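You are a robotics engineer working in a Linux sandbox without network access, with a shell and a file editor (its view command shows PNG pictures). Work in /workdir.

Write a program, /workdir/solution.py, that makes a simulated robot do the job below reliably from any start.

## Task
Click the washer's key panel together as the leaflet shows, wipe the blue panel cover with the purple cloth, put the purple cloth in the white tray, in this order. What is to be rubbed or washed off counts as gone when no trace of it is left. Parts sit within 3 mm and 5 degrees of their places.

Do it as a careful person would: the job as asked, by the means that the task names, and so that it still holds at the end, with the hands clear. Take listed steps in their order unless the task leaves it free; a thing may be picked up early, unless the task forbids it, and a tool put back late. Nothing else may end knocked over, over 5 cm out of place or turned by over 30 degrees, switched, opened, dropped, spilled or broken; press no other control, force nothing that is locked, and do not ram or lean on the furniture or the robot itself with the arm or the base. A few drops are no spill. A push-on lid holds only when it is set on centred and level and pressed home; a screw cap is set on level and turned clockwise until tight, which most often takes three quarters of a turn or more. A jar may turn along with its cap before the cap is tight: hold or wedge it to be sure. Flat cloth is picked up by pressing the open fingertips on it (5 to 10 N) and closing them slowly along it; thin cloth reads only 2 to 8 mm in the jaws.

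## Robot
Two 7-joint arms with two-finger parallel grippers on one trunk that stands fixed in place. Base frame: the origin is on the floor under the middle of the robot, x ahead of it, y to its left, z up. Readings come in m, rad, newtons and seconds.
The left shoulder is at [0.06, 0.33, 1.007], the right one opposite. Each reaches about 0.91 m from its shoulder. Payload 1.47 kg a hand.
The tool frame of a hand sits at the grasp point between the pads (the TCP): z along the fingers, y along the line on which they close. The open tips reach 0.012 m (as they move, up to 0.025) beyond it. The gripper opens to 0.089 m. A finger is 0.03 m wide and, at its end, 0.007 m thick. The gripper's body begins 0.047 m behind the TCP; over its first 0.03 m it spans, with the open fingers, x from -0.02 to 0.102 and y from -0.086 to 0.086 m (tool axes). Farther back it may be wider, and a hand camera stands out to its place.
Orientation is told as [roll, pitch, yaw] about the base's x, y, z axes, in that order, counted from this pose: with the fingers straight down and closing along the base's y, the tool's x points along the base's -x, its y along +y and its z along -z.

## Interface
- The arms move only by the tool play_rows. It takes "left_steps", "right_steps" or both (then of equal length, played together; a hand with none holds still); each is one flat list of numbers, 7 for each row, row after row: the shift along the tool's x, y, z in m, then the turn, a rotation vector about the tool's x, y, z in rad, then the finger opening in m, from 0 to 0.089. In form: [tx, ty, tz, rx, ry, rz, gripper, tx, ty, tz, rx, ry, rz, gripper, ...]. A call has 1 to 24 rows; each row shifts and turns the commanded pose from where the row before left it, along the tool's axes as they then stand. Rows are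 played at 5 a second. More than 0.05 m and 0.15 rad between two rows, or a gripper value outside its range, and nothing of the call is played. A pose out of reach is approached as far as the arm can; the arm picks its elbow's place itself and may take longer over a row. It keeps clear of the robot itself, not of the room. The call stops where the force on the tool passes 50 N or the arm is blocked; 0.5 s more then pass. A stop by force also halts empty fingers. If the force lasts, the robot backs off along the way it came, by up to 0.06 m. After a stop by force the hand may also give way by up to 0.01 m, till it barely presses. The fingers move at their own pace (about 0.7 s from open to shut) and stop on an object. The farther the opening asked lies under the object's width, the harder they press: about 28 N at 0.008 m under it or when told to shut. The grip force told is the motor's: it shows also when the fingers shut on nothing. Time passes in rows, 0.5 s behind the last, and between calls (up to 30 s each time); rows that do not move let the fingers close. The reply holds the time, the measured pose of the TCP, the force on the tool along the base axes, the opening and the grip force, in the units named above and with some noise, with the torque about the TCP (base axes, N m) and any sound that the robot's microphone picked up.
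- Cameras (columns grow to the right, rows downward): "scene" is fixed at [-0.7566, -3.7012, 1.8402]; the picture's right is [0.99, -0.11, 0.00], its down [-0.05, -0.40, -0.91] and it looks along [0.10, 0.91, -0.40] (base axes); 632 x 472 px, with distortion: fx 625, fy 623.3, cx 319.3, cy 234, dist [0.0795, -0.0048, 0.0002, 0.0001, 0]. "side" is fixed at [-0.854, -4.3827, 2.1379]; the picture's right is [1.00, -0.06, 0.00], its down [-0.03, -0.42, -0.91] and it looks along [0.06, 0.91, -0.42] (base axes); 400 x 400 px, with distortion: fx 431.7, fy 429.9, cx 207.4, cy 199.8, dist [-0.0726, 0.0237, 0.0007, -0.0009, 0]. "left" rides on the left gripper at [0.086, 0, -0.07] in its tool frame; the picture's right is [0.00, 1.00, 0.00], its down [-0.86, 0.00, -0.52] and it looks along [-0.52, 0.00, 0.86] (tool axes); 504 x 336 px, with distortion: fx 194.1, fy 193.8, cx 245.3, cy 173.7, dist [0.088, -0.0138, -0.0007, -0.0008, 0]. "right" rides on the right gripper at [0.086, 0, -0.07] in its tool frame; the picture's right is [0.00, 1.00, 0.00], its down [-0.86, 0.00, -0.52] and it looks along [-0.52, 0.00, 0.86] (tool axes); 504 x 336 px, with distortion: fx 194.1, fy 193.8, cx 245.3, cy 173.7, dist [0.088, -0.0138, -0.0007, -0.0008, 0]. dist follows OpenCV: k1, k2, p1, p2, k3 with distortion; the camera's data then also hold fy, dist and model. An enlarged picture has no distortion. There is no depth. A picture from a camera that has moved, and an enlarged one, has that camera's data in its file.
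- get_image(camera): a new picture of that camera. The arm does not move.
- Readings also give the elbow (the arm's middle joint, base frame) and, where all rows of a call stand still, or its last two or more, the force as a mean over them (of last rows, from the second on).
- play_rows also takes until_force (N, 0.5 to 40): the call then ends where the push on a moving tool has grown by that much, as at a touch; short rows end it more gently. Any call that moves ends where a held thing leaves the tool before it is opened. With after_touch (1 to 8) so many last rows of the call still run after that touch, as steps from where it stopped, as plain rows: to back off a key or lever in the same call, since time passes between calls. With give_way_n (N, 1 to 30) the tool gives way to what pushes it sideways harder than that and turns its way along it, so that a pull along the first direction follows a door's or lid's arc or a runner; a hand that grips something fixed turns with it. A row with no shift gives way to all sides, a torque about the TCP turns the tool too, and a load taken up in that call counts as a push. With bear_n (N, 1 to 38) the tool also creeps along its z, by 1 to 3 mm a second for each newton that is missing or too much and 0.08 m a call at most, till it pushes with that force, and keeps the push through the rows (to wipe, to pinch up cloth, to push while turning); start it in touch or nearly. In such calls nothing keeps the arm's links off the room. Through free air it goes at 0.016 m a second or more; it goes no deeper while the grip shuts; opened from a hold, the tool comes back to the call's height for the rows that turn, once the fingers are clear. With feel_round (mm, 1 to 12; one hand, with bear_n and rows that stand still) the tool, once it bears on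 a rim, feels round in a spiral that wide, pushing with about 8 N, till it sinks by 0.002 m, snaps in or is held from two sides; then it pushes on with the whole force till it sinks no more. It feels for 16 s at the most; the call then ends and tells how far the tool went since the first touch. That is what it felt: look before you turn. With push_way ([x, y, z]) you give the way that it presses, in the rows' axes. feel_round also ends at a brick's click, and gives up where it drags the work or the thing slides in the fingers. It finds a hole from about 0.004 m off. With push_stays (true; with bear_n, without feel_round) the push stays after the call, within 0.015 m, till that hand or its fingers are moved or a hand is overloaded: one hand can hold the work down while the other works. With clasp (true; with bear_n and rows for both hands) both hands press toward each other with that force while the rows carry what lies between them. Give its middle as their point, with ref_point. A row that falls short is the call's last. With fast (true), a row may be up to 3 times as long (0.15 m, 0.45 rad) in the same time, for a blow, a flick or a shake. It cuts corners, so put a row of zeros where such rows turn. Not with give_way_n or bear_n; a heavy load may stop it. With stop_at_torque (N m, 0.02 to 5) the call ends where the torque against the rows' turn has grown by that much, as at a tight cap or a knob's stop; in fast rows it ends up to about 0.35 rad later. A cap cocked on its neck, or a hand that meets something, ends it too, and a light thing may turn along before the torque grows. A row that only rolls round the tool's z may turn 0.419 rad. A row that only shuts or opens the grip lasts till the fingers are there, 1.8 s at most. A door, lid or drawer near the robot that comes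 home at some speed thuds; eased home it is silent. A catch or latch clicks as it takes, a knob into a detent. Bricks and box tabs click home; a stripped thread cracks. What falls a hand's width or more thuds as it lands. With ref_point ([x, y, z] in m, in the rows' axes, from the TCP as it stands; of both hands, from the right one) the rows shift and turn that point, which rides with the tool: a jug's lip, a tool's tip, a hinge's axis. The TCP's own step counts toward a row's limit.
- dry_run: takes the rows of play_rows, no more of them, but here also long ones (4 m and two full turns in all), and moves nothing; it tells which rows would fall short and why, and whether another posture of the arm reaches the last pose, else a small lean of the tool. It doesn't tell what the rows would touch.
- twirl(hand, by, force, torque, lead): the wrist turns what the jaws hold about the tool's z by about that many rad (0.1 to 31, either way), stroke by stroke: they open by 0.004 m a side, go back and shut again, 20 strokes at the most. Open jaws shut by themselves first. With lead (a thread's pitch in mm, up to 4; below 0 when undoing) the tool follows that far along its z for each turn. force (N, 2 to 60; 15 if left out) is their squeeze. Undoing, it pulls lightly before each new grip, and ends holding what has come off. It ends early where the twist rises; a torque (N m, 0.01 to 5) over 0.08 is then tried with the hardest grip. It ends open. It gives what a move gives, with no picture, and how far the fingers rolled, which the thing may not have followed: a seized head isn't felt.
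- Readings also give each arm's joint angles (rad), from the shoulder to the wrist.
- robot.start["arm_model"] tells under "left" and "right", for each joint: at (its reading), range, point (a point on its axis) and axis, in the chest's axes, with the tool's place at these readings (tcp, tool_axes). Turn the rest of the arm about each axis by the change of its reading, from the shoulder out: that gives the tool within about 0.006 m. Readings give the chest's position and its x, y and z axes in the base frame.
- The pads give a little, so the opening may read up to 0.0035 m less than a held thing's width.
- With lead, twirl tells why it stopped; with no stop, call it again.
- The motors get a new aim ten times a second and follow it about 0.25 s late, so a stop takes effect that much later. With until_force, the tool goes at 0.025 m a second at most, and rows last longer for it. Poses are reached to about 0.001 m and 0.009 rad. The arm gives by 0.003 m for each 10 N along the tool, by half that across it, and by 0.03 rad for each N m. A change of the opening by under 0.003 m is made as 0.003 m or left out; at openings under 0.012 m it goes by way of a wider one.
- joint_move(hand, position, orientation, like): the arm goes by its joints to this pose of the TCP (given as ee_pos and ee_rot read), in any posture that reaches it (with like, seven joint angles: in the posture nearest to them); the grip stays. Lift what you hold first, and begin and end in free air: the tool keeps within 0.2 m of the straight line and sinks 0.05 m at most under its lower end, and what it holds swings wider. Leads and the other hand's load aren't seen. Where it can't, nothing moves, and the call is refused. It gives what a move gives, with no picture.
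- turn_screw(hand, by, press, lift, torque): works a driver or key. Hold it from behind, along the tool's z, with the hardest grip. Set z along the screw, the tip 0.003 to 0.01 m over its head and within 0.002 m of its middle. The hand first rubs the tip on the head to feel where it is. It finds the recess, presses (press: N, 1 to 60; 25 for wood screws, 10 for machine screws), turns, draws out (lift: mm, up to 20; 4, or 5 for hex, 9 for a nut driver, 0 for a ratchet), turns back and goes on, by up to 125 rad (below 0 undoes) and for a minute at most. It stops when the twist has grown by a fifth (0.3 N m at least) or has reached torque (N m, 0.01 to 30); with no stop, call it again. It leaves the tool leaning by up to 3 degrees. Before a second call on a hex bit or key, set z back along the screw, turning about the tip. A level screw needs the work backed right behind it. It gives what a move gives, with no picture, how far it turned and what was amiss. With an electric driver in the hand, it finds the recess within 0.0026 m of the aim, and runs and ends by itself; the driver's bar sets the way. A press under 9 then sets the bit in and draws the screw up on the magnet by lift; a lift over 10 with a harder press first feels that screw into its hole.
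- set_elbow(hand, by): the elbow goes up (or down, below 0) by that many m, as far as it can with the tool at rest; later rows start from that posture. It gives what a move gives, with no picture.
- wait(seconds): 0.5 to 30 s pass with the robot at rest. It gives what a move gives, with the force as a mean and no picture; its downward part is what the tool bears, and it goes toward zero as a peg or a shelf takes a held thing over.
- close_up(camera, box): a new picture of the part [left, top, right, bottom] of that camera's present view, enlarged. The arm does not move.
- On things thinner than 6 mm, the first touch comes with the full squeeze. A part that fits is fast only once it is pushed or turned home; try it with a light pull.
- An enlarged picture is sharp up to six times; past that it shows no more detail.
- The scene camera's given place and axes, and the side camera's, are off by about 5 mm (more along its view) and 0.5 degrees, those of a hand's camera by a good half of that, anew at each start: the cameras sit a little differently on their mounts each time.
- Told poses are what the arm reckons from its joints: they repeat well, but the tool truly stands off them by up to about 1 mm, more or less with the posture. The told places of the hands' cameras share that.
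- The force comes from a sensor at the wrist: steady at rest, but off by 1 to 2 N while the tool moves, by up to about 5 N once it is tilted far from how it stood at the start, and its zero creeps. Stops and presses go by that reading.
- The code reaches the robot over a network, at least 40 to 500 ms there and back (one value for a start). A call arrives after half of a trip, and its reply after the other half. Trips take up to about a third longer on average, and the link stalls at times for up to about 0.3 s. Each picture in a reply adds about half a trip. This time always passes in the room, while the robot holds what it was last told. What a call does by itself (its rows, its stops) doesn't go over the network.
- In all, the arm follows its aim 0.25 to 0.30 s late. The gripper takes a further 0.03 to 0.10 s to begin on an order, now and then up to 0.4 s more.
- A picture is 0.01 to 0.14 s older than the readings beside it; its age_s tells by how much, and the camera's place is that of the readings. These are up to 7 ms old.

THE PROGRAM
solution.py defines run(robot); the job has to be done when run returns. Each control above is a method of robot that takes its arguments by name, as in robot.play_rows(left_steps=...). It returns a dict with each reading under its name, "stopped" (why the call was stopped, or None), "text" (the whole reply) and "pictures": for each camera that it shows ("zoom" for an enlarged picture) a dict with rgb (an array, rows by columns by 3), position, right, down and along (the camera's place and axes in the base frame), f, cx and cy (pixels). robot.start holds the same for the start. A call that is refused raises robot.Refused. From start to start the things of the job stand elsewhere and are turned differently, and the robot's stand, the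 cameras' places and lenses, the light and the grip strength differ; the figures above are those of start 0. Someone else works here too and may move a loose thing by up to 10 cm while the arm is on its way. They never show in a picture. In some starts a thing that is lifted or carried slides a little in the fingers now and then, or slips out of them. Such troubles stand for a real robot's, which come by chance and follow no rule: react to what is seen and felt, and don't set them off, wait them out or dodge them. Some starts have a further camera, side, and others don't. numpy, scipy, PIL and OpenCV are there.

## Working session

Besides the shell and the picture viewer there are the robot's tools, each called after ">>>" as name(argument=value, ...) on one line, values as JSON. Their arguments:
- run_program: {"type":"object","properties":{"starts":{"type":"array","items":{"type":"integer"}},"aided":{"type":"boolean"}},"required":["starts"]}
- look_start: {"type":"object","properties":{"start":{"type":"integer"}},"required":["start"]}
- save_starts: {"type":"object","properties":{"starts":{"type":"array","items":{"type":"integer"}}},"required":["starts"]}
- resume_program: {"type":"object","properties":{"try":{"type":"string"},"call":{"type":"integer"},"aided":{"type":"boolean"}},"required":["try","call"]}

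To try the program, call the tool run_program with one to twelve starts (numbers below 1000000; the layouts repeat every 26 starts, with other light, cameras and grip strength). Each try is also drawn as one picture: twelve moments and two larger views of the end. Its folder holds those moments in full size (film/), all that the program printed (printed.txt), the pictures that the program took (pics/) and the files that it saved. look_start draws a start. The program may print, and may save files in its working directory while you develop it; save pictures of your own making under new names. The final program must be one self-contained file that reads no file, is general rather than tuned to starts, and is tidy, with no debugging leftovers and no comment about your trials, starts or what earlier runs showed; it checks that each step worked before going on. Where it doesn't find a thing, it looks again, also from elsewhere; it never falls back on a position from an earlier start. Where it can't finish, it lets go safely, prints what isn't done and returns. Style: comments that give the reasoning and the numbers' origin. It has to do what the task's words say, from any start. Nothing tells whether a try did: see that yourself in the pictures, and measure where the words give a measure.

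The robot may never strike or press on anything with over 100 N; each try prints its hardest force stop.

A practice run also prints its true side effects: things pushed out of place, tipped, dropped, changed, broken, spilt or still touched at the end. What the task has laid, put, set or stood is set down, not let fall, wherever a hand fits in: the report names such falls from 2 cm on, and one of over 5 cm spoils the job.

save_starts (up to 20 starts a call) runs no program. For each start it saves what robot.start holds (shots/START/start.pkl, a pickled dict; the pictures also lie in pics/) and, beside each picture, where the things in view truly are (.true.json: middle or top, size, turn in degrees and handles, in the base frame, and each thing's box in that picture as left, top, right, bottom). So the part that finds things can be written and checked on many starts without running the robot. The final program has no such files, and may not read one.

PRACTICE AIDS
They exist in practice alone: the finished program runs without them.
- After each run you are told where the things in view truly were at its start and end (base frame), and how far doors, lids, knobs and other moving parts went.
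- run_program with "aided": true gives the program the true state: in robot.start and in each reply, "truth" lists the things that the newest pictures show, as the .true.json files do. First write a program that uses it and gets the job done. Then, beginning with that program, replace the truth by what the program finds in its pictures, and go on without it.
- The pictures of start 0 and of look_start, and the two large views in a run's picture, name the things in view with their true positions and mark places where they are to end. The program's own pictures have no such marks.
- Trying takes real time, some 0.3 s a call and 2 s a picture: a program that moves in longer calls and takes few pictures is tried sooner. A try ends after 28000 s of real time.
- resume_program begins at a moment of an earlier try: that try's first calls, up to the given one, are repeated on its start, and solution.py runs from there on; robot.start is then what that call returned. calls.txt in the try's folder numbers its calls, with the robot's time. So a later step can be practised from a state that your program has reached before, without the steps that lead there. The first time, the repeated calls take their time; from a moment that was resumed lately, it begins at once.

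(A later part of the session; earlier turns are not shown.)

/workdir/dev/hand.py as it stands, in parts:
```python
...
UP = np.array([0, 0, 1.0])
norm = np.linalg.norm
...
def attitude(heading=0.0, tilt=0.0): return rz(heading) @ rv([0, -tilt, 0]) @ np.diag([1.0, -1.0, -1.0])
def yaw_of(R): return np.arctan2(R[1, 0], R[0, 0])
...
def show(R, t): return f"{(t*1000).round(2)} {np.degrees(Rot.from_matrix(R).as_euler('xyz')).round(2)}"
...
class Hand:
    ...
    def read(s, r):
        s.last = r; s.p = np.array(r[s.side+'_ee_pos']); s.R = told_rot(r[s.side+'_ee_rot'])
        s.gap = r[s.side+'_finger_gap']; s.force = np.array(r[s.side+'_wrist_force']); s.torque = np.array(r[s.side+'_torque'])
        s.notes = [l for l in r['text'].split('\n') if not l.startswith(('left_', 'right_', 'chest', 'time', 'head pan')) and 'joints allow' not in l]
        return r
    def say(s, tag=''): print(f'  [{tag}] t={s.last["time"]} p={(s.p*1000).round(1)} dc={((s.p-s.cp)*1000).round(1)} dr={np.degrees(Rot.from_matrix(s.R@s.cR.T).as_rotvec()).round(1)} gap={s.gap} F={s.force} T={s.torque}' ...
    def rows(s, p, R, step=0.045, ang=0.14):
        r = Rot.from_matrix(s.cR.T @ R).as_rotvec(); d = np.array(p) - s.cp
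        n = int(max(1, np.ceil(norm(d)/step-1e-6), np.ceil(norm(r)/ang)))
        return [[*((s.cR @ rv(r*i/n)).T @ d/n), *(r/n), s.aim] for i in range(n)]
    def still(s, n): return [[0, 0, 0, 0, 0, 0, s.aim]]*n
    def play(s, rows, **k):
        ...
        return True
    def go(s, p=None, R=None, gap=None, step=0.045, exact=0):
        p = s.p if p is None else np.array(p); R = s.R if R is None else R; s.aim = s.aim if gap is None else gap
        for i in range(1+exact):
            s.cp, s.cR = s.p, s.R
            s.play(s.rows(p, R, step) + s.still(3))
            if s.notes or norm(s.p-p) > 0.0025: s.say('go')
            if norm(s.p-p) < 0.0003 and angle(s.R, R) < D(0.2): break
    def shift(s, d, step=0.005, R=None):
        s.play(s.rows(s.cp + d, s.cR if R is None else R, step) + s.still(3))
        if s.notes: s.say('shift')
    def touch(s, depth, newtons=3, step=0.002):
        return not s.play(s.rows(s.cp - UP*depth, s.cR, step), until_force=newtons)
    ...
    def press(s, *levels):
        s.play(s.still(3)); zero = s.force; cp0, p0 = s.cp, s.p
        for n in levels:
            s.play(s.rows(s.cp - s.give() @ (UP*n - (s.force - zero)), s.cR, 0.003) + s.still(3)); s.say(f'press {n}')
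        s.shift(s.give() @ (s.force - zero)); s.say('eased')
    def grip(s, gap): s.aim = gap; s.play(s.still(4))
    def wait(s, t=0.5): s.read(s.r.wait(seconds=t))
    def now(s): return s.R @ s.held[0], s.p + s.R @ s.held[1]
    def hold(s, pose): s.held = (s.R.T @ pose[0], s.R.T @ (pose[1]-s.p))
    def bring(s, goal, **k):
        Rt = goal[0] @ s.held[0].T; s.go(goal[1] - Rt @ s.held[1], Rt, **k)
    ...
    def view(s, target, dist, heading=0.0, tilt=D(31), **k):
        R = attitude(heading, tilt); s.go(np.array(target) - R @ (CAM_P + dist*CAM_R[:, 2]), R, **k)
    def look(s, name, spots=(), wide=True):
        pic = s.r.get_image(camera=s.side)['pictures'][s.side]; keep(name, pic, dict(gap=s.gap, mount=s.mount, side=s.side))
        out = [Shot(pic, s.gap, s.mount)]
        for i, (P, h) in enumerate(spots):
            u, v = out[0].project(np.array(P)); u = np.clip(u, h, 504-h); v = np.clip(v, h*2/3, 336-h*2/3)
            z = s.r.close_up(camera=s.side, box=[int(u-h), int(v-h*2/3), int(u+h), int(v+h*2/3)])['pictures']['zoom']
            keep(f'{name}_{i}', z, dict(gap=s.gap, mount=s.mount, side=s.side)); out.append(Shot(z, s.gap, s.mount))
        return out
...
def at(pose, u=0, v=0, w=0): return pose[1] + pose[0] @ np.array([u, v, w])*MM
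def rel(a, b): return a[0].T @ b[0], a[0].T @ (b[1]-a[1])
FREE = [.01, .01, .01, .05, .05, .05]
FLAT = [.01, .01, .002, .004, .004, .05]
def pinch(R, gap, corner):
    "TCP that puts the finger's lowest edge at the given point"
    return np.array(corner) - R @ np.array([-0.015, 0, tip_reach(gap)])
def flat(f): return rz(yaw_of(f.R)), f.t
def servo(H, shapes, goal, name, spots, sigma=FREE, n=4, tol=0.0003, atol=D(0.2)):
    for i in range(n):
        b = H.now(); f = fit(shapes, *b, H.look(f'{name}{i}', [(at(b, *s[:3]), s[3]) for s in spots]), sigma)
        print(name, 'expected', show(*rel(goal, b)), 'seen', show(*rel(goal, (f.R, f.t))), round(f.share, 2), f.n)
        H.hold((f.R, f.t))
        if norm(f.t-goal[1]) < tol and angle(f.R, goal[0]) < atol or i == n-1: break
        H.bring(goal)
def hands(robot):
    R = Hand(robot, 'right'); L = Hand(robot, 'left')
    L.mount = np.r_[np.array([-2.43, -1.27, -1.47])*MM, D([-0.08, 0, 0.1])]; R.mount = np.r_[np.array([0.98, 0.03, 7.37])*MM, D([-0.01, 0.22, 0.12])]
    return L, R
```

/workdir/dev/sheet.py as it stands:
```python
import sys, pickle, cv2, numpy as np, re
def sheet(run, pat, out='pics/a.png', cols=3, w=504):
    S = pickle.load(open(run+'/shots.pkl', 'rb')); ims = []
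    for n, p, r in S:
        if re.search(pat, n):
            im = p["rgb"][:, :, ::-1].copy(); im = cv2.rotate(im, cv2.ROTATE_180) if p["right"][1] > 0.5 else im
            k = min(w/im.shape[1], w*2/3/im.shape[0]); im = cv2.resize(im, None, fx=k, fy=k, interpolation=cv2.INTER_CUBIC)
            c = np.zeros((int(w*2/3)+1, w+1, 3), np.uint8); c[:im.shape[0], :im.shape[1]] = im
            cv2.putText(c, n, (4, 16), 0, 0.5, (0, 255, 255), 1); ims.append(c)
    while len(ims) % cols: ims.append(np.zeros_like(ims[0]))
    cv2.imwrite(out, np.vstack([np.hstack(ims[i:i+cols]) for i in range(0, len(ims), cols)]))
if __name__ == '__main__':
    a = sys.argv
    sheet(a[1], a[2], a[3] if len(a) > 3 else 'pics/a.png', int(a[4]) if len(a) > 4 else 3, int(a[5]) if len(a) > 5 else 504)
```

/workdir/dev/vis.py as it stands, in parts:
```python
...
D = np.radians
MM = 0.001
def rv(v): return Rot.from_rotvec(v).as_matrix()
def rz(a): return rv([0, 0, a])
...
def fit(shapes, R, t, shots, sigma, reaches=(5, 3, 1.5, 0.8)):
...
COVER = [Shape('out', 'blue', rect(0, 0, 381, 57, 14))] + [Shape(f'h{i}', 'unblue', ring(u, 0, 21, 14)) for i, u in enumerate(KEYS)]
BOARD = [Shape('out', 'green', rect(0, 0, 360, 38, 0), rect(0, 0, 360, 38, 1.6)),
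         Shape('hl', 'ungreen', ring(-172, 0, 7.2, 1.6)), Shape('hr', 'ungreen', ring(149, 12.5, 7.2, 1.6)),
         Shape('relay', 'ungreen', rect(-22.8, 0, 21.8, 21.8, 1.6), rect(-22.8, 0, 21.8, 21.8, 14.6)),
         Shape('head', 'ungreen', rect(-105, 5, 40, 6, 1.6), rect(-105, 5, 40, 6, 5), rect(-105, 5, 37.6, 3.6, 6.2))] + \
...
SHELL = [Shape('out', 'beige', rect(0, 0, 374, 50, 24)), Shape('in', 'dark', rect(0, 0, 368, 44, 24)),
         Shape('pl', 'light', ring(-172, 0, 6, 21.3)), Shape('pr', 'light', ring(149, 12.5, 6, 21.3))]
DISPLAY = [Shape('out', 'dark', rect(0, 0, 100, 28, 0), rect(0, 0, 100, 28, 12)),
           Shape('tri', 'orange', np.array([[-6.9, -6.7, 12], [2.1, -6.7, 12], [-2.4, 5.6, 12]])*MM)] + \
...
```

>>> run_program(starts=[1], aided=true)

```text
start 1: the program ran to its end; ended at 134 s after 86 calls; force stops 0; side effects: none; picture: runs/010_start1/film.png
truly, at the start (base frame, m): green circuit board middle [0.668, 0.113, 0.747], turned -87.0 degrees; black display block middle [0.76, -0.252, 0.746], turned -126.0 degrees; blue panel cover middle [0.572, 0.05, 0.747], turned -86.0 degrees; silver key cap middle [0.624, -0.27, 0.75], turned 175.0 degrees; silver key cap middle [0.661, -0.128, 0.75], turned 178.0 degrees; silver key cap middle [0.546, -0.228, 0.75], turned -179.0 degrees; silver key cap middle [0.671, -0.169, 0.75], turned -159.0 degrees; red key cap middle [0.649, -0.215, 0.75], turned 168.0 degrees; green key cap middle [0.558, -0.283, 0.75], turned 152.0 degrees; purple cloth middle [0.62, 0.382, 0.743], its own corners [[0.53, 0.426, 0.742], [0.531, 0.425, 0.745], [0.71, 0.421, 0.745], [0.709, 0.424, 0.742]], 56% lying open; panel tray top [0.86, 0.385, 0.744], turned -90.0 degrees;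 teal t-shirt middle [0.771, -0.689, 0.742], its own corners (two of the hem, then the upper outer ends) [[0.565, -0.887, 0.742], [0.518, -0.557, 0.742], [0.85, -0.424, 0.743], [0.92, -0.923, 0.743]], the middle of its top edge [0.972, -0.661, 0.742], 100% lying open
truly, at the end (base frame, m): green circuit board middle [0.759, 0.05, 0.767], turned -90.0 degrees; black display block middle [0.665, 0.0, 0.746], turned -90.0 degrees; blue panel cover middle [0.572, 0.05, 0.747], turned -86.0 degrees; silver key cap middle [0.624, -0.27, 0.75], turned 175.0 degrees; silver key cap middle [0.661, -0.128, 0.75], turned 178.0 degrees; silver key cap middle [0.546, -0.228, 0.75], turned -179.0 degrees; silver key cap middle [0.671, -0.169, 0.75], turned -159.0 degrees; red key cap middle [0.649, -0.215, 0.75], turned 168.0 degrees; green key cap middle [0.558, -0.283, 0.75], turned 152.0 degrees; purple cloth middle [0.62, 0.382, 0.743], its own corners [[0.53, 0.426, 0.742], [0.531, 0.425, 0.745], [0.71, 0.421, 0.745], [0.709, 0.424, 0.742]], 56% lying open; panel tray top [0.86, 0.385, 0.744], turned -90.0 degrees; beige panel shell middle [0.759, 0.049, 0.764], turned -90.0 degrees; white tray middle [0.86, 0.385, 0.755], turned -90.0 degrees
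']
    board [ 0.19  0.44 10.07] [ 0.03 -0.28  0.21]
  [press 8] t=65.3 p=[753.1  71.4 791.6] dc=[ 1.9 -0.6  7.4] dr=[ 0.1 -0.9 -0.1] gap=0.0221 F=[-1.5  0.7  7.9] T=[-0.09 -0.1  -0.01] 
  [press 16] t=67.3 p=[752.8  71.5 791.5] dc=[ 5.3 -1.8 16.4] dr=[ 0.1 -1.2 -0.1] gap=0.0221 F=[ 1.9 -0.6 14.6] T=[-0.11  0.13  0.05] 
  [press 24] t=69.3 p=[752.6  71.5 791.3] dc=[ 7.  -2.6 25.3] dr=[-0.1 -1.9 -0.1] gap=0.0221 F=[-0.8  0.2 23.5] T=[0.06 0.11 0.04] 
  [press 30] t=71.2 p=[752.4  71.5 791.4] dc=[ 9.6 -3.4 32.5] dr=[-0.3 -2.6 -0.1] gap=0.0221 F=[ 0.3  0.3 29.6] T=[ 0.02 -0.03  0.  ] 
  [eased] t=73.8 p=[752.8  71.6 792.1] dc=[0.5 0.  3.7] dr=[-0.2 -0.6 -0. ] gap=0.0221 F=[ 1.6 -0.3  2.4] T=[-0.26 -0.1   0.02] 
    board [-0.32 -0.27 10.09] [ 0.6  -0.45  0.16]
[{'name': 'green circuit board', 'centre': [0.759, 0.049, 0.768], 'size': [0.36, 0.038, 0.015], 'yaw': -90.0, 'tilt': 2, 'foot_top_z': [0.76, 0.776]}, {'name': 'beige panel shell', 'centre': [0.759, 0.049, 0.764], 'size': [0.374, 0.05, 0.024], 'yaw': -90.0, 'tilt': 0, 'foot_top_z': [0.752, 0.776]}]
  [pull] t=75.6 p=[752.8  71.9 792.3] dc=[0.5 0.3 0.9] dr=[-0.1 -0.4 -0.1] gap=0.0221 F=[ 3.7 -1.3 -0.3] T=[-0.32 -0.1   0.09] 
shell pulled [ 0.07 -0.45 -0.16] [-0.4  -0.07  0.  ] 0.8367816091954023
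  [touch] t=76.9 p=[752.6  72.1 792. ] dc=[0. 0. 0.] dr=[0. 0. 0.] gap=0.0221 F=[ 4.1 -1.  -0.4] T=[-0.14 -0.12 -0.08] ['stopped in row 3 ']
  [open] t=78.5 p=[751.5  72.9 792. ] dc=[-1.1  0.8  0. ] dr=[0.5 0.6 0. ] gap=0.0304 F=[ 0.4 -0.2 -0.5] T=[0.03 0.05 0.01] 
board [757.11  48.6  760.4 ] [  0.6   -0.36 -90.07] 0.7126623376623377
shell [757.69  47.44 751.51] [  0.08  -0.02 -90.09] 0.8950276243093923
disp [ 760.1  -252.37  741.1 ] [   0.12   -0.06 -125.71] 0.8653395784543325
  [down] t=95.4 p=[ 759.3 -253.4  768.9] dc=[-0.1  0.   0.3] dr=[0.1 0.4 0.3] gap=0.0451 F=[ 0.1 -0.1  0.1] T=[0.   0.02 0.  ] 
  [grip] t=97.0 p=[ 759.3 -253.4  768.9] dc=[-0.1  0.   0.3] dr=[-0.   0.3  0.3] gap=0.028 F=[ 0.1 -0.2  0.1] T=[0.01 0.01 0.  ] 
   gap asked 0.029 got 0.0291 0.0 []
   gap asked 0 got 0.028 27.9 []
   gap asked 0.0285 got 0.0285 0.0 []
   gap asked 0 got 0.028 28.0 []
   gap asked 0.028 got 0.0285 0.1 []
   gap asked 0 got 0.028 27.9 []
   gap asked 0.0295 got 0.0291 0.1 []
   gap asked 0 got 0.028 28.1 []
   gap asked 0.03 got 0.0304 0.1 []
   gap asked 0 got 0.028 28.1 []
  [set] t=121.8 p=[665.   -0.6 769.1] dc=[0. 0. 0.] dr=[0. 0. 0.] gap=0.028 F=[ 0.8 -0.1  0.4] T=[ 0.06  0.1  -0.01] ['stopped in row 21']
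```

```bash
cd /workdir; head -34 runs/010_start1/printed.txt | cut -c1-260; python3 dev/sheet.py runs/010_start1 '^(held|pull|end)' pics/a.png 3 600
```

```text
shell [758.37  47.98 751.25] [ -0.06  -0.09 -90.06] 0.8885400313971743
step [0.3, 0, 0] [ 1.2 -0.8  0. ] [-0.002, 0.541, -3.138]
step [0.3, 0, 0] [0.1 0.  0.1] [-0.002, 0.541, -3.138]
step [0.3, 0, 0] [0. 0. 0.] [-0.002, 0.541, -3.138]
step [-0.3, 0, 0] [0. 0. 0.] [-0.002, 0.541, -3.138]
step [-0.3, 0, 0] [0. 0. 0.] [-0.002, 0.541, -3.138]
step [-0.3, 0, 0] [0. 0. 0.] [-0.002, 0.541, -3.138]
step [0, 0.3, 0] [-0.2  0.8  0.1] [-0.002, 0.541, -3.138]
step [0, 0.3, 0] [-0.1  0.  -0.1] [-0.002, 0.541, -3.138]
step [0, 0.3, 0] [0. 0. 0.] [-0.002, 0.541, -3.138]
step [0, -0.3, 0] [0. 0. 0.] [-0.002, 0.541, -3.138]
step [0, -0.3, 0] [0. 0. 0.] [-0.002, 0.541, -3.138]
step [0, 0, -1] [ 0.  -0.1 -1. ] [-0.002, 0.541, -3.138]
step [0, 0, -1] [ 0.1  0.1 -1. ] [-0.002, 0.541, -3.138]
step [0, 0, 1] [0.1 0.1 1.2] [-0.002, 0.541, -3.138]
turn 0.1 [ 0.   0.  -0.1] [-0.002, 0.541, -3.138]
turn 0.1 [0. 0. 0.] [-0.002, 0.541, -3.138]
turn 0.1 [0. 0. 0.] [-0.002, 0.541, -3.138]
turn 0.1 [0. 0. 0.] [-0.002, 0.541, -3.138]
turn -0.1 [0. 0. 0.] [-0.002, 0.541, -3.138]
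turn -0.1 [0. 0. 0.] [-0.002, 0.541, -3.138]
turn -0.1 [0. 0. 0.] [-0.002, 0.541, -3.138]
turn -0.1 [0. 0. 0.] [-0.002, 0.541, -3.138]
board [666.8  111.81 740.2 ] [  0.13  -0.13 -87.35] 0.7902023429179978
  [over] t=46.6 p=[660.6 133.7 787.8] dc=[-0.8 -0.5 -0.1] dr=[ 0.5 -0.   0.1] gap=0.0296 F=[ 0.3  0.1 -0.4] T=[-0.01  0.03  0.  ] 
  [down] t=48.2 p=[660.9 133.7 771.8] dc=[-0.5 -0.5  0.3] dr=[ 0.4 -0.1  0.1] gap=0.0296 F=[ 0.2  0.1 -0.4] T=[-0.01  0.02  0.  ] 
  [grip] t=49.8 p=[660.8 133.7 771.7] dc=[-0.6 -0.5  0.2] dr=[ 0.5 -0.   0.1] gap=0.0221 F=[ 0.3 -0.3  0.3] T=[ 0.16  0.03 -0.02] 
held expected [0.49 0.54 8.55] [ 0.06 -0.5   0.04] seen [1.68 1.05 9.15] [ 2.08 -0.67  0.09] 0.6 335
held expected [-0.74  0.09 -0.33] [-0.27  0.27  0.15] seen [-0.57  0.27 -0.41] [-1.03  0.24  0.08] 0.73 414
held expected [ 0.53 -0.67  0.09] [ 0.06 -0.04 -0.5 ] seen [ 0.42 -0.59 -0.12] [-0.13 -0.08 -0.38] 0.72 405
held expected [0.07 0.45 0.29] [-0.07 -0.08  0.13] seen [-0.12  0.31  0.68] [ 0.03 -0.06  0.14] 0.72 404
  [touch] t=62.3 p=[753.8  71.  792.2] dc=[0. 0. 0.] dr=[0. 0. 0.] gap=0.0221 F=[0.3 0.3 0. ] T=[-0.13  0.01  0.02] ['stopped in row 12']
    board [ 0.19  0.44 10.07] [ 0.03 -0.28  0.21]
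  [press 8] t=65.3 p=[753.1  71.4 791.6] dc=[ 1.9 -0.6  7.4] dr=[ 0.1 -0.9 -0.1] gap=0.0221 F=[-1.5  0.7  7.9] T=[-0.09 -0.1  -0.01] 
```

View /workdir/pics/a.png

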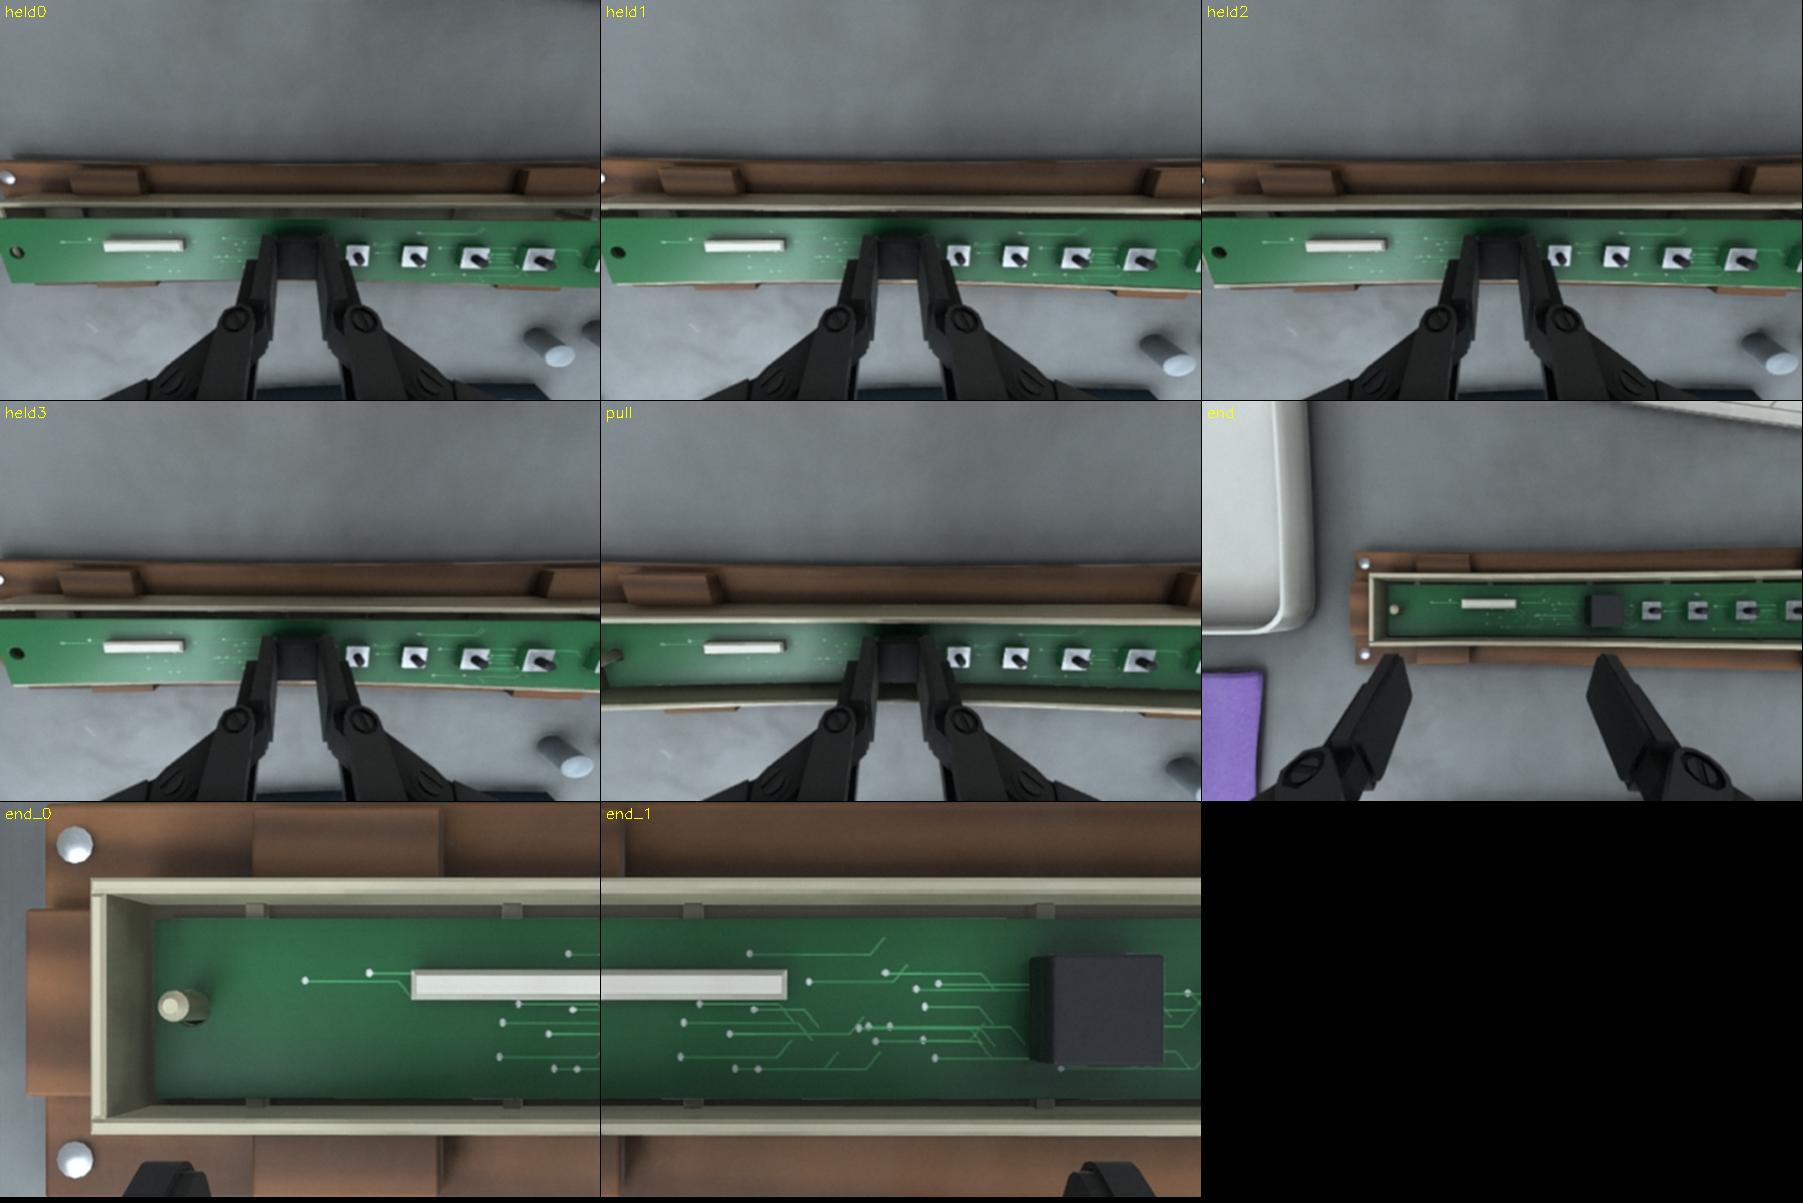

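```bash
cd /workdir; cat > dev/ex8.py <<'EOF'
def run(robot):
    L, R = hands(robot)
    A = attitude(D(-90), D(20)); L.go([0.755, 0.155, 0.84], A)
    for hop, last in ((0.004, 0.004), (0.012, 0.012), (0.004, 0.002)):
        print('hop', hop, last)
        out = []
        for d, a in [([0,0,0],0)]*2 + [([.3,0,0],0)]*4 + [([0,.3,0],0)]*4 + [([0,0,0],.1)]*4 + [([-1.2,-1.2,0],-.4)]:
            goal, Rg = L.cp + np.array(d)*MM, rz(D(a)) @ L.cR
            L.play(L.rows(goal + UP*hop, Rg)); L.play(L.rows(goal, Rg, last) + L.still(3))
            out.append(np.r_[(L.p-L.cp)*1000, np.degrees(Rot.from_matrix(L.R@L.cR.T).as_rotvec())])
        print(np.array(out).round(2).T)
    print(L.last['text'])
EOF
cat dev/vis.py dev/hand.py dev/ex8.py > solution.py; tail -2 runs/010_start1/calls.txt
```

```text
85 132.5 s play_rows
86 133.6 s wait
```

>>> resume_program(try="runs/010_start1", call=86, aided=true)

```text
start 1: the program ran to its end; ended at 240 s after 91 calls; force stops 0; side effects: none; picture: runs/011_start1/film.png
truly, at the start (base frame, m): green circuit board middle [0.668, 0.113, 0.747], turned -87.0 degrees; black display block middle [0.76, -0.252, 0.746], turned -126.0 degrees; blue panel cover middle [0.572, 0.05, 0.747], turned -86.0 degrees; silver key cap middle [0.624, -0.27, 0.75], turned 175.0 degrees; silver key cap middle [0.661, -0.128, 0.75], turned 178.0 degrees; silver key cap middle [0.546, -0.228, 0.75], turned -179.0 degrees; silver key cap middle [0.671, -0.169, 0.75], turned -159.0 degrees; red key cap middle [0.649, -0.215, 0.75], turned 168.0 degrees; green key cap middle [0.558, -0.283, 0.75], turned 152.0 degrees; purple cloth middle [0.62, 0.382, 0.743], its own corners [[0.53, 0.426, 0.742], [0.531, 0.425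, 0.745], [0.71, 0.421, 0.745], [0.709, 0.424, 0.742]], 56% lying open; panel tray top [0.86, 0.385, 0.744], turned -90.0 degrees; teal t-shirt middle [0.771, -0.689, 0.742], its own corners (two of the hem, then the upper outer ends) [[0.565, -0.887, 0.742], [0.518, -0.557, 0.742], [0.85, -0.424, 0.743], [0.92, -0.923, 0.743]], the middle of its top edge [0.972, -0.661, 0.742], 100% lying open
truly, at the end (base frame, m): green circuit board middle [0.759, 0.05, 0.767], turned -90.0 degrees; black display block middle [0.665, 0.0, 0.746], turned -90.0 degrees; blue panel cover middle [0.572, 0.05, 0.747], turned -86.0 degrees; silver key cap middle [0.624, -0.27, 0.75], turned 175.0 degrees; silver key cap middle [0.661, -0.128, 0.75], turned 178.0 degrees; silver key cap middle [0.546, -0.228, 0.75], turned -179.0 degrees; silver key cap middle [0.671, -0.169, 0.75], turned -159.0 degrees; red key cap middle [0.649, -0.215, 0.75], turned 168.0 degrees; green key cap middle [0.558, -0.283, 0.75], turned 152.0 degrees; purple cloth middle [0.62, 0.382, 0.743], its own corners [[0.53, 0.426, 0.742], [0.531, 0.425, 0.745], [0.71, 0.421, 0.745], [0.709, 0.424, 0.742]], 56% lying open; panel tray top [0.86, 0.385, 0.744], turned -90.0 degrees; beige panel shell middle [0.759, 0.049, 0.764], turned -90.0 degrees; white tray middle [0.86, 0.385, 0.755], turned -90.0 degrees; leaflet middle [0.995, -0.064, 0.873], turned -101.0 degrees
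0.9   0.7  -0.    0.1   0.1   0.2   0.7   0.3   0.1   0.2   0.4   0.4   0.6   0.5   0.5 ]
 [-0.3  -0.5  -0.6   0.1   0.2   0.3  -0.2  -0.1   0.1   0.2   0.    0.3  -0.1  -0.2   0.3 ]
 [-0.11 -0.11 -0.11 -0.11 -0.11 -0.11 -0.11 -0.11 -0.11 -0.11 -0.11 -0.11 -0.11 -0.11 -0.11]
 [-0.   -0.   -0.   -0.   -0.   -0.   -0.   -0.   -0.   -0.   -0.   -0.   -0.11 -0.   -0.11]
 [ 0.01  0.01  0.01  0.01  0.01  0.01  0.01  0.01  0.01  0.01 -0.09 -0.19  0.21  0.07  0.05]]
hop 0.012 0.012
[[-0.1   0.6   0.5  -0.2   0.5   0.2   0.9   0.3   0.3   0.5   0.8   0.1   0.4   0.2   0.  ]
 [ 0.7   0.3   0.5   0.6   0.6   0.5   0.4   0.5   0.4   0.3   0.5   0.5   0.4   0.4   0.7 ]
 [ 0.3   0.1  -0.1  -0.2   0.1   0.2   0.    0.   -0.2  -0.2   0.2  -0.3   0.3  -0.2   0.  ]
 [-0.11 -0.11 -0.11 -0.11 -0.11 -0.11 -0.11 -0.11 -0.11 -0.11 -0.11 -0.11 -0.11 -0.11 -0.11]
 [-0.   -0.   -0.   -0.   -0.   -0.   -0.11 -0.11 -0.11 -0.   -0.11 -0.11 -0.11 -0.11 -0.  ]
 [ 0.01  0.01  0.01  0.01  0.01  0.01  0.05  0.05  0.05  0.01 -0.05 -0.15  0.27  0.11  0.01]]
hop 0.004 0.002
[[ 0.3   0.2   0.3   0.6   0.3   0.2   0.5   0.6   0.7   0.8   0.5   0.8  -0.1   0.    0.9 ]
 [ 0.6   0.3   0.8   0.4   0.5   0.6   0.9   0.9   0.6   0.7   0.9   0.9   0.6   0.5   0.8 ]
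 [-0.1   0.2   0.2  -0.2  -0.1   0.1   0.    0.5   0.3   0.3   0.4   0.3   0.2   0.4   0.3 ]
 [-0.11 -0.11 -0.11 -0.11 -0.11 -0.11 -0.11 -0.11 -0.11 -0.11 -0.11 -0.11 -0.11 -0.11 -0.11]
 [-0.   -0.   -0.   -0.   -0.   -0.   -0.   -0.   -0.   -0.   -0.   -0.   -0.11 -0.11 -0.11]
 [ 0.01  0.01  0.01  0.01  0.01  0.01  0.01  0.01  0.01  0.01 -0.09 -0.19  0.27  0.17  0.05]]
time: 240.1
left_ee_pos: [0.7559, 0.1558, 0.8403]
left_ee_rot: [-0.002, 0.351, 1.571]
left_wrist_force: [0.0, -0.5, -0.3]
left_mean force: [-0.03, -0.63, -0.2]
left_torque: [0.06, -0.01, 0.0]
left_finger_gap: 0.0888
left_grasp_force: 0.1
left_joint angles: [0.314, 1.058, -0.386, 0.869, 0.717, 1.281, -1.67]
left_elbow: [0.332, 0.2629, 1.1081]
right_ee_pos: [0.5007, -0.3004, 0.9496]
right_ee_rot: [-0.003, 0.262, -3.135]
right_wrist_force: [-0.2, 0.1, 0.3]
right_mean force: [-0.29, 0.09, 0.27]
right_torque: [-0.03, 0.0, -0.02]
right_finger_gap: 0.0451
right_grasp_force: 0.1
right_joint angles: [-0.19, -0.251, 0.255, 2.433, 0.079, 0.691, 0.003]
right_elbow: [0.039, -0.313, 1.3031]
left joints allow a turn about the tool's z of: [1.396, -4.712]
chest position: [-0.0001, -0.0002, 1.007]
chest axes: [[1.0, 0.0, 0.0], [0.0, 1.0, 0.0], [0.0, 0.0, 1.0]]
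head pan, tilt: [0.122, 0.822]
```

```bash
cd /workdir; python3 - <<'EOF'
import re
s = open('dev/hand.py').read()
old = s[s.index("    def go(s, p=None"):s.index("    def shift(s")]
new = '''    def go(s, p=None, R=None, gap=None, step=0.045):
        p = s.cp if p is None else np.array(p); R = s.cR if R is None else R; s.aim = s.aim if gap is None else gap
        s.play(s.rows(p, R, step) + s.still(3))
        if s.notes or norm(s.p-p) > 0.0025: s.say('go')
        else: s.learn(0.5)
    def learn(s, k):
        s.cp = s.cp + k*(s.p - s.cp); s.cR = rv(k*Rot.from_matrix(s.R @ s.cR.T).as_rotvec()) @ s.cR
    def settle(s, p, R):
        "Come to a near pose by a small detour that moves every joint."
        s.play(s.rows(p + UP*0.006, R @ rv(D([1, 1, 2.0]))) + s.still(1) + s.rows_from(p + UP*0.006, R @ rv(D([1, 1, 2.0])), p, R) + s.still(3)); s.learn(0.5)
    def rows_from(s, p0, R0, p, R):
        keep_ = s.cp, s.cR; s.cp, s.cR = p0, R0; rows = s.rows(p, R); s.cp, s.cR = keep_
        return rows
    def tcp_for(s, goal):
        Rt = goal[0] @ s.held[0].T; return goal[1] - Rt @ s.held[1], Rt
'''
s = s.replace(old, new).replace("        H.bring(goal)\n", "        H.settle(*H.tcp_for(goal))\n")
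open('dev/hand.py', 'w').write(s)
EOF
cat > dev/ex9.py <<'EOF'
def tell(H, *names): print('   TRUE', [(t['name'][:12], t['centre'], t['yaw'], t['tilt'], t['foot_top_z']) for t in H.last.get('truth', []) if any(n in t['name'] for n in names)])
def run(robot):
    L, R = hands(robot)
    sh = (rz(D(-90)), np.array([.7585, .048, .752])); dp = (rz(D(-90)), np.array([.665, 0, .74])); cv = (rz(D(-86)), np.array([.572, 0.05, .74]))
    A = attitude(D(-90), D(20))
    L.go(pinch(A, 0.045, at(dp, -35, 0, 70)), A, 0.045)
    f = fit(DISPLAY, *dp, L.look('dpl', [(at(dp, 0, 0, 12), 75)]), FLAT); dp = flat(f); print('disp', show(f.R, f.t), f.share)
    L.go(pinch(A, 0.045, at(sh, -165, 0, 75)), A)
    ss = L.look('hdr', [(at(sh, -105, 0, 12), 75)])
    f = fit(SHELL, *sh, ss, FLAT); sh = flat(f); print('shell', show(f.R, f.t), f.share)
    f = fit(BOARD, sh[0], at(sh, 0, 0, 8), ss, FLAT); bd = flat(f); print('board', show(f.R, f.t), f.share)
    A = attitude(yaw_of(dp[0]), D(20))
    L.go(pinch(A, 0.045, at(dp, -5, 0, 50)), A)
    L.go(pinch(A, 0.045, at(dp, -5, 0, 7)), A, step=0.01); L.say('down')
    L.grip(0); L.say('grip'); L.hold(dp); L.shift(UP*0.045, 0.01)
    goal = (sh[0], at(bd, -105, 0, 20))
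    L.bring((goal[0], goal[1]+UP*0.008), step=0.02); servo(L, DISPLAY, goal, 'hd', [(0, 0, 12, 90)], [.005, .005, .003, .03, .05, .03], tol=0.0005, atol=D(0.5))
    L.touch(0.03); L.say('touch'); print('    disp', show(*rel(bd, L.now())))
    L.look('dtouch', [(L.now()[1], 90)]); tell(L, 'display', 'board')
    L.grip(0.0285); L.say('open'); L.shift(UP*0.012, 0.002); L.say('up')
    L.go(pinch(A, 0.045, at(sh, -165, 0, 75)), A, 0.045)
    ss = L.look('dset', [(at(sh, -105, 0, 12), 75)]); tell(L, 'display', 'board')
    f = fit(DISPLAY, sh[0], at(bd, -105, 0, 4), ss, FREE); print('disp', show(*rel(bd, (f.R, f.t))), f.share)
    L.go(pinch(A, 0, at(bd, -105, 0, 25)), A, 0)
    L.touch(0.03); L.say('touch'); L.press(5, 10, 15, 20, 25); L.shift(UP*0.02)
    L.go(pinch(A, 0.045, at(sh, -165, 0, 75)), A, 0.045)
    ss = L.look('dhome', [(at(sh, -105, 0, 12), 75)]); tell(L, 'display', 'board')
    f = fit(DISPLAY, sh[0], at(bd, -105, 0, 3), ss, FREE); print('disp', show(*rel(bd, (f.R, f.t))), f.share)
    # cover
    L.view(at(sh, 0, 0, 24), 0.18, gap=0.089)
    f = fit(SHELL, *sh, L.look('sh', [(at(sh, -165, 0, 24), 50), (at(sh, 160, 0, 24), 50)]), FLAT); print('shell', show(f.R, f.t), f.share); sh = flat(f)
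    L.view(at(cv, 0, 0, 14), 0.18)
    f = fit(COVER, *cv, L.look('cv', [(at(cv, 150, 0, 14), 60)]), FLAT); print('cover', show(f.R, f.t), f.share); cv = flat(f)
    A = attitude(yaw_of(cv[0]), D(30))
    L.go(pinch(A, 0.075, at(cv, -35, 0, 60)), A, 0.075)
    f = fit(COVER, *cv, L.look('cv2', [(at(cv, 100, 0, 14), 90)]), FLAT); print('cover', show(f.R, f.t), f.share); cv = flat(f)
    L.go(pinch(A, 0.075, at(cv, -35, 0, 2)), A, step=0.01); L.say('down')
    L.grip(0); L.say('grip'); L.hold(cv); L.shift(UP*0.06, 0.01); L.say('lift')
    goal = (sh[0], at(sh, 0, 0, 30))
    L.bring((goal[0], goal[1]+UP*0.015), step=0.02); servo(L, COVER, goal, 'hc', [(100, 0, 14, 100)], FREE, tol=0.0005, atol=D(0.2))
    tell(L, 'cover', 'shell')
    L.touch(0.03); L.say('touch'); print('    cover', show(*rel(sh, L.now())))
    L.look('ctouch'); tell(L, 'cover', 'shell')
    L.press(5, 10, 15, 20, 25); print('    cover', show(*rel(sh, L.now())))
    L.look('cpress'); tell(L, 'cover', 'shell')
    L.grip(0.075); L.shift(UP*0.06, 0.01)
    L.view(at(sh, 0, 0, 24), 0.18, gap=0.089)
    f = fit(COVER, sh[0], at(sh, 0, 0, 13), L.look('cend', [(at(sh, -165, 0, 24), 50), (at(sh, 160, 0, 24), 50)]), FREE); print('cover', show(*rel(sh, (f.R, f.t))), f.share); tell(L, 'cover', 'shell')
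    L.wait()
EOF
cat dev/vis.py dev/hand.py dev/ex9.py > solution.py
```

```text
(no output)
```

>>> resume_program(try="runs/010_start1", call=86, aided=true)

```text
start 1: the program ran to its end; ended at 235 s after 85 calls; force stops 0; side effects: none; picture: runs/012_start1/film.png
truly, at the start (base frame, m): green circuit board middle [0.668, 0.113, 0.747], turned -87.0 degrees; black display block middle [0.76, -0.252, 0.746], turned -126.0 degrees; blue panel cover middle [0.572, 0.05, 0.747], turned -86.0 degrees; silver key cap middle [0.624, -0.27, 0.75], turned 175.0 degrees; silver key cap middle [0.661, -0.128, 0.75], turned 178.0 degrees; silver key cap middle [0.546, -0.228, 0.75], turned -179.0 degrees; silver key cap middle [0.671, -0.169, 0.75], turned -159.0 degrees; red key cap middle [0.649, -0.215, 0.75], turned 168.0 degrees; green key cap middle [0.558, -0.283, 0.75], turned 152.0 degrees; purple cloth middle [0.62, 0.382, 0.743], its own corners [[0.53, 0.426, 0.742], [0.531, 0.425, 0.745], [0.71, 0.421, 0.745], [0.709, 0.424, 0.742]], 56% lying open; panel tray top [0.86, 0.385, 0.744], turned -90.0 degrees; teal t-shirt middle [0.771, -0.689, 0.742], its own corners (two of the hem, then the upper outer ends) [[0.565, -0.887, 0.742], [0.518, -0.557, 0.742], [0.85, -0.424, 0.743], [0.92, -0.923, 0.743]], the middle of its top edge [0.972, -0.661, 0.742], 100% lying open
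truly, at the end (base frame, m): green circuit board middle [0.761, 0.049, 0.767], turned -90.0 degrees; black display block middle [0.681, 0.028, 0.746], turned -90.0 degrees; blue panel cover middle [0.761, 0.049, 0.772], turned -90.0 degrees; silver key cap middle [0.624, -0.27, 0.75], turned 175.0 degrees; silver key cap middle [0.661, -0.128, 0.75], turned 178.0 degrees; silver key cap middle [0.546, -0.228, 0.75], turned -179.0 degrees; silver key cap middle [0.671, -0.169, 0.75], turned -159.0 degrees; red key cap middle [0.649, -0.215, 0.75], turned 168.0 degrees; green key cap middle [0.558, -0.283, 0.75], turned 152.0 degrees; purple cloth middle [0.62, 0.382, 0.743], its own corners [[0.53, 0.426, 0.742], [0.531, 0.425, 0.745], [0.71, 0.421, 0.745], [0.709, 0.424, 0.742]], 56% lying open; beige panel shell middle [0.761, 0.049, 0.764], turned -90.0 degrees; leaflet middle [0.995, -0.064, 0.873], turned -101.0 degrees; white tray middle [0.86, 0.385, 0.755], turned -90.0 degrees
wn] t=197.3 p=[568.2  78.4 764.8] dc=[-0.2 -0.3  0.1] dr=[-0. -0.  0.] gap=0.0752 F=[ 0.1 -0.6 -0.2] T=[ 0.06 -0.01  0.  ] 
  [grip] t=198.9 p=[568.5  78.6 766.6] dc=[ 0.1 -0.1  1.9] dr=[-0.2 -0.  -0.1] gap=0.0573 F=[ 0.4 -0.3  3. ] T=[-0.3  -0.03 -0.13] 
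  [lift] t=201.3 p=[568.4  78.4 825.3] dc=[ 0.  -0.3  0.6] dr=[0.1 0.  0. ] gap=0.0573 F=[-0.2 -0.5 -1.2] T=[ 0.07 -0.05  0.02] 
hc expected [ 0.74 -0.2  15.52] [ 0.25 -0.11 -0.23] seen [ 1.15 -0.35 15.3 ] [ 0.93 -0.55 -0.26] 0.87 534
hc expected [ 0.93  0.14 -0.26] [ 0.18  0.14 -0.  ] seen [ 0.83 -0.05  0.46] [-0.31  0.41 -0.01] 0.84 513
hc expected [ 0.21 -0.72 -0.23] [-0.41  0.01 -0.07] seen [ 0.05 -0.79 -0.17] [-0.32 -0.   -0.01] 0.84 513
hc expected [ 0.05 -0.2   0.03] [ 0.28 -0.    0.05] seen [ 0.15  0.01 -0.2 ] [0.17 0.06 0.05] 0.83 506
   TRUE [('blue panel c', [0.76, 0.049, 0.787], -90.0, 0, [0.78, 0.795]), ('beige panel ', [0.761, 0.049, 0.764], -90.0, 0, [0.752, 0.776])]
  [touch] t=213.6 p=[759.7  77.9 792.7] dc=[0. 0. 0.] dr=[0. 0. 0.] gap=0.0573 F=[ 0.  -0.4  0.1] T=[ 0.03 -0.02  0.01] ['stopped in row 10']
    cover [ 0.1   0.81 16.17] [ 0.17 -0.05  0.05]
   TRUE [('blue panel c', [0.76, 0.049, 0.773], -90.0, 0, [0.766, 0.78]), ('beige panel ', [0.76, 0.049, 0.764], -90.0, 0, [0.752, 0.776])]
  [press 5] t=216.6 p=[758.7  78.2 792.4] dc=[ 0.6 -0.3  4.8] dr=[-0.1 -0.1 -0.1] gap=0.0573 F=[ 1.2 -1.3  4.6] T=[0.05 0.12 0.01] 
  [press 10] t=218.2 p=[758.4  78.3 792.4] dc=[ 1.3 -0.3  9.7] dr=[-0.1 -0.1 -0. ] gap=0.0573 F=[ 1.1 -1.   9.9] T=[0.12 0.26 0.  ] 
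  [press 15] t=219.8 p=[758.3  78.4 792.3] dc=[ 2.1 -0.5 14.3] dr=[-0.1 -0.2  0. ] gap=0.0573 F=[ 0.9 -0.5 14.2] T=[ 0.12  0.37 -0.02] 
  [press 20] t=221.4 p=[758.7  78.5 791. ] dc=[ 3.7 -1.1 18.5] dr=[-0.3 -0.5  0.1] gap=0.0573 F=[ 1.4 -0.9 17.7] T=[ 0.    0.39 -0.01] ['heard: snap']
  [press 25] t=223.2 p=[758.6  78.6 790.6] dc=[ 5.  -1.6 25. ] dr=[-0.6 -1.   0.1] gap=0.0573 F=[-0.5 -0.4 24.7] T=[-0.05  0.34  0.  ] 
  [eased] t=225.6 p=[760.3  78.  791.4] dc=[-1.   0.6  1. ] dr=[-0.5 -0.1 -0.1] gap=0.0573 F=[-3.   2.   2.2] T=[-0.27 -0.11  0.  ] 
    cover [ 0.2   1.43 15.11] [ 0.27 -0.51 -0.01]
   TRUE [('blue panel c', [0.761, 0.049, 0.773], -90.0, 1, [0.765, 0.78]), ('beige panel ', [0.761, 0.049, 0.764], -90.0, 1, [0.752, 0.777])]
cover [ 0.13  0.23 13.93] [-0.04 -0.12 -0.  ] 0.7392102846648301
   TRUE [('blue panel c', [0.761, 0.049, 0.772], -90.0, 0, [0.765, 0.779]), ('beige panel ', [0.761, 0.049, 0.764], -90.0, 0, [0.752, 0.776])]
```

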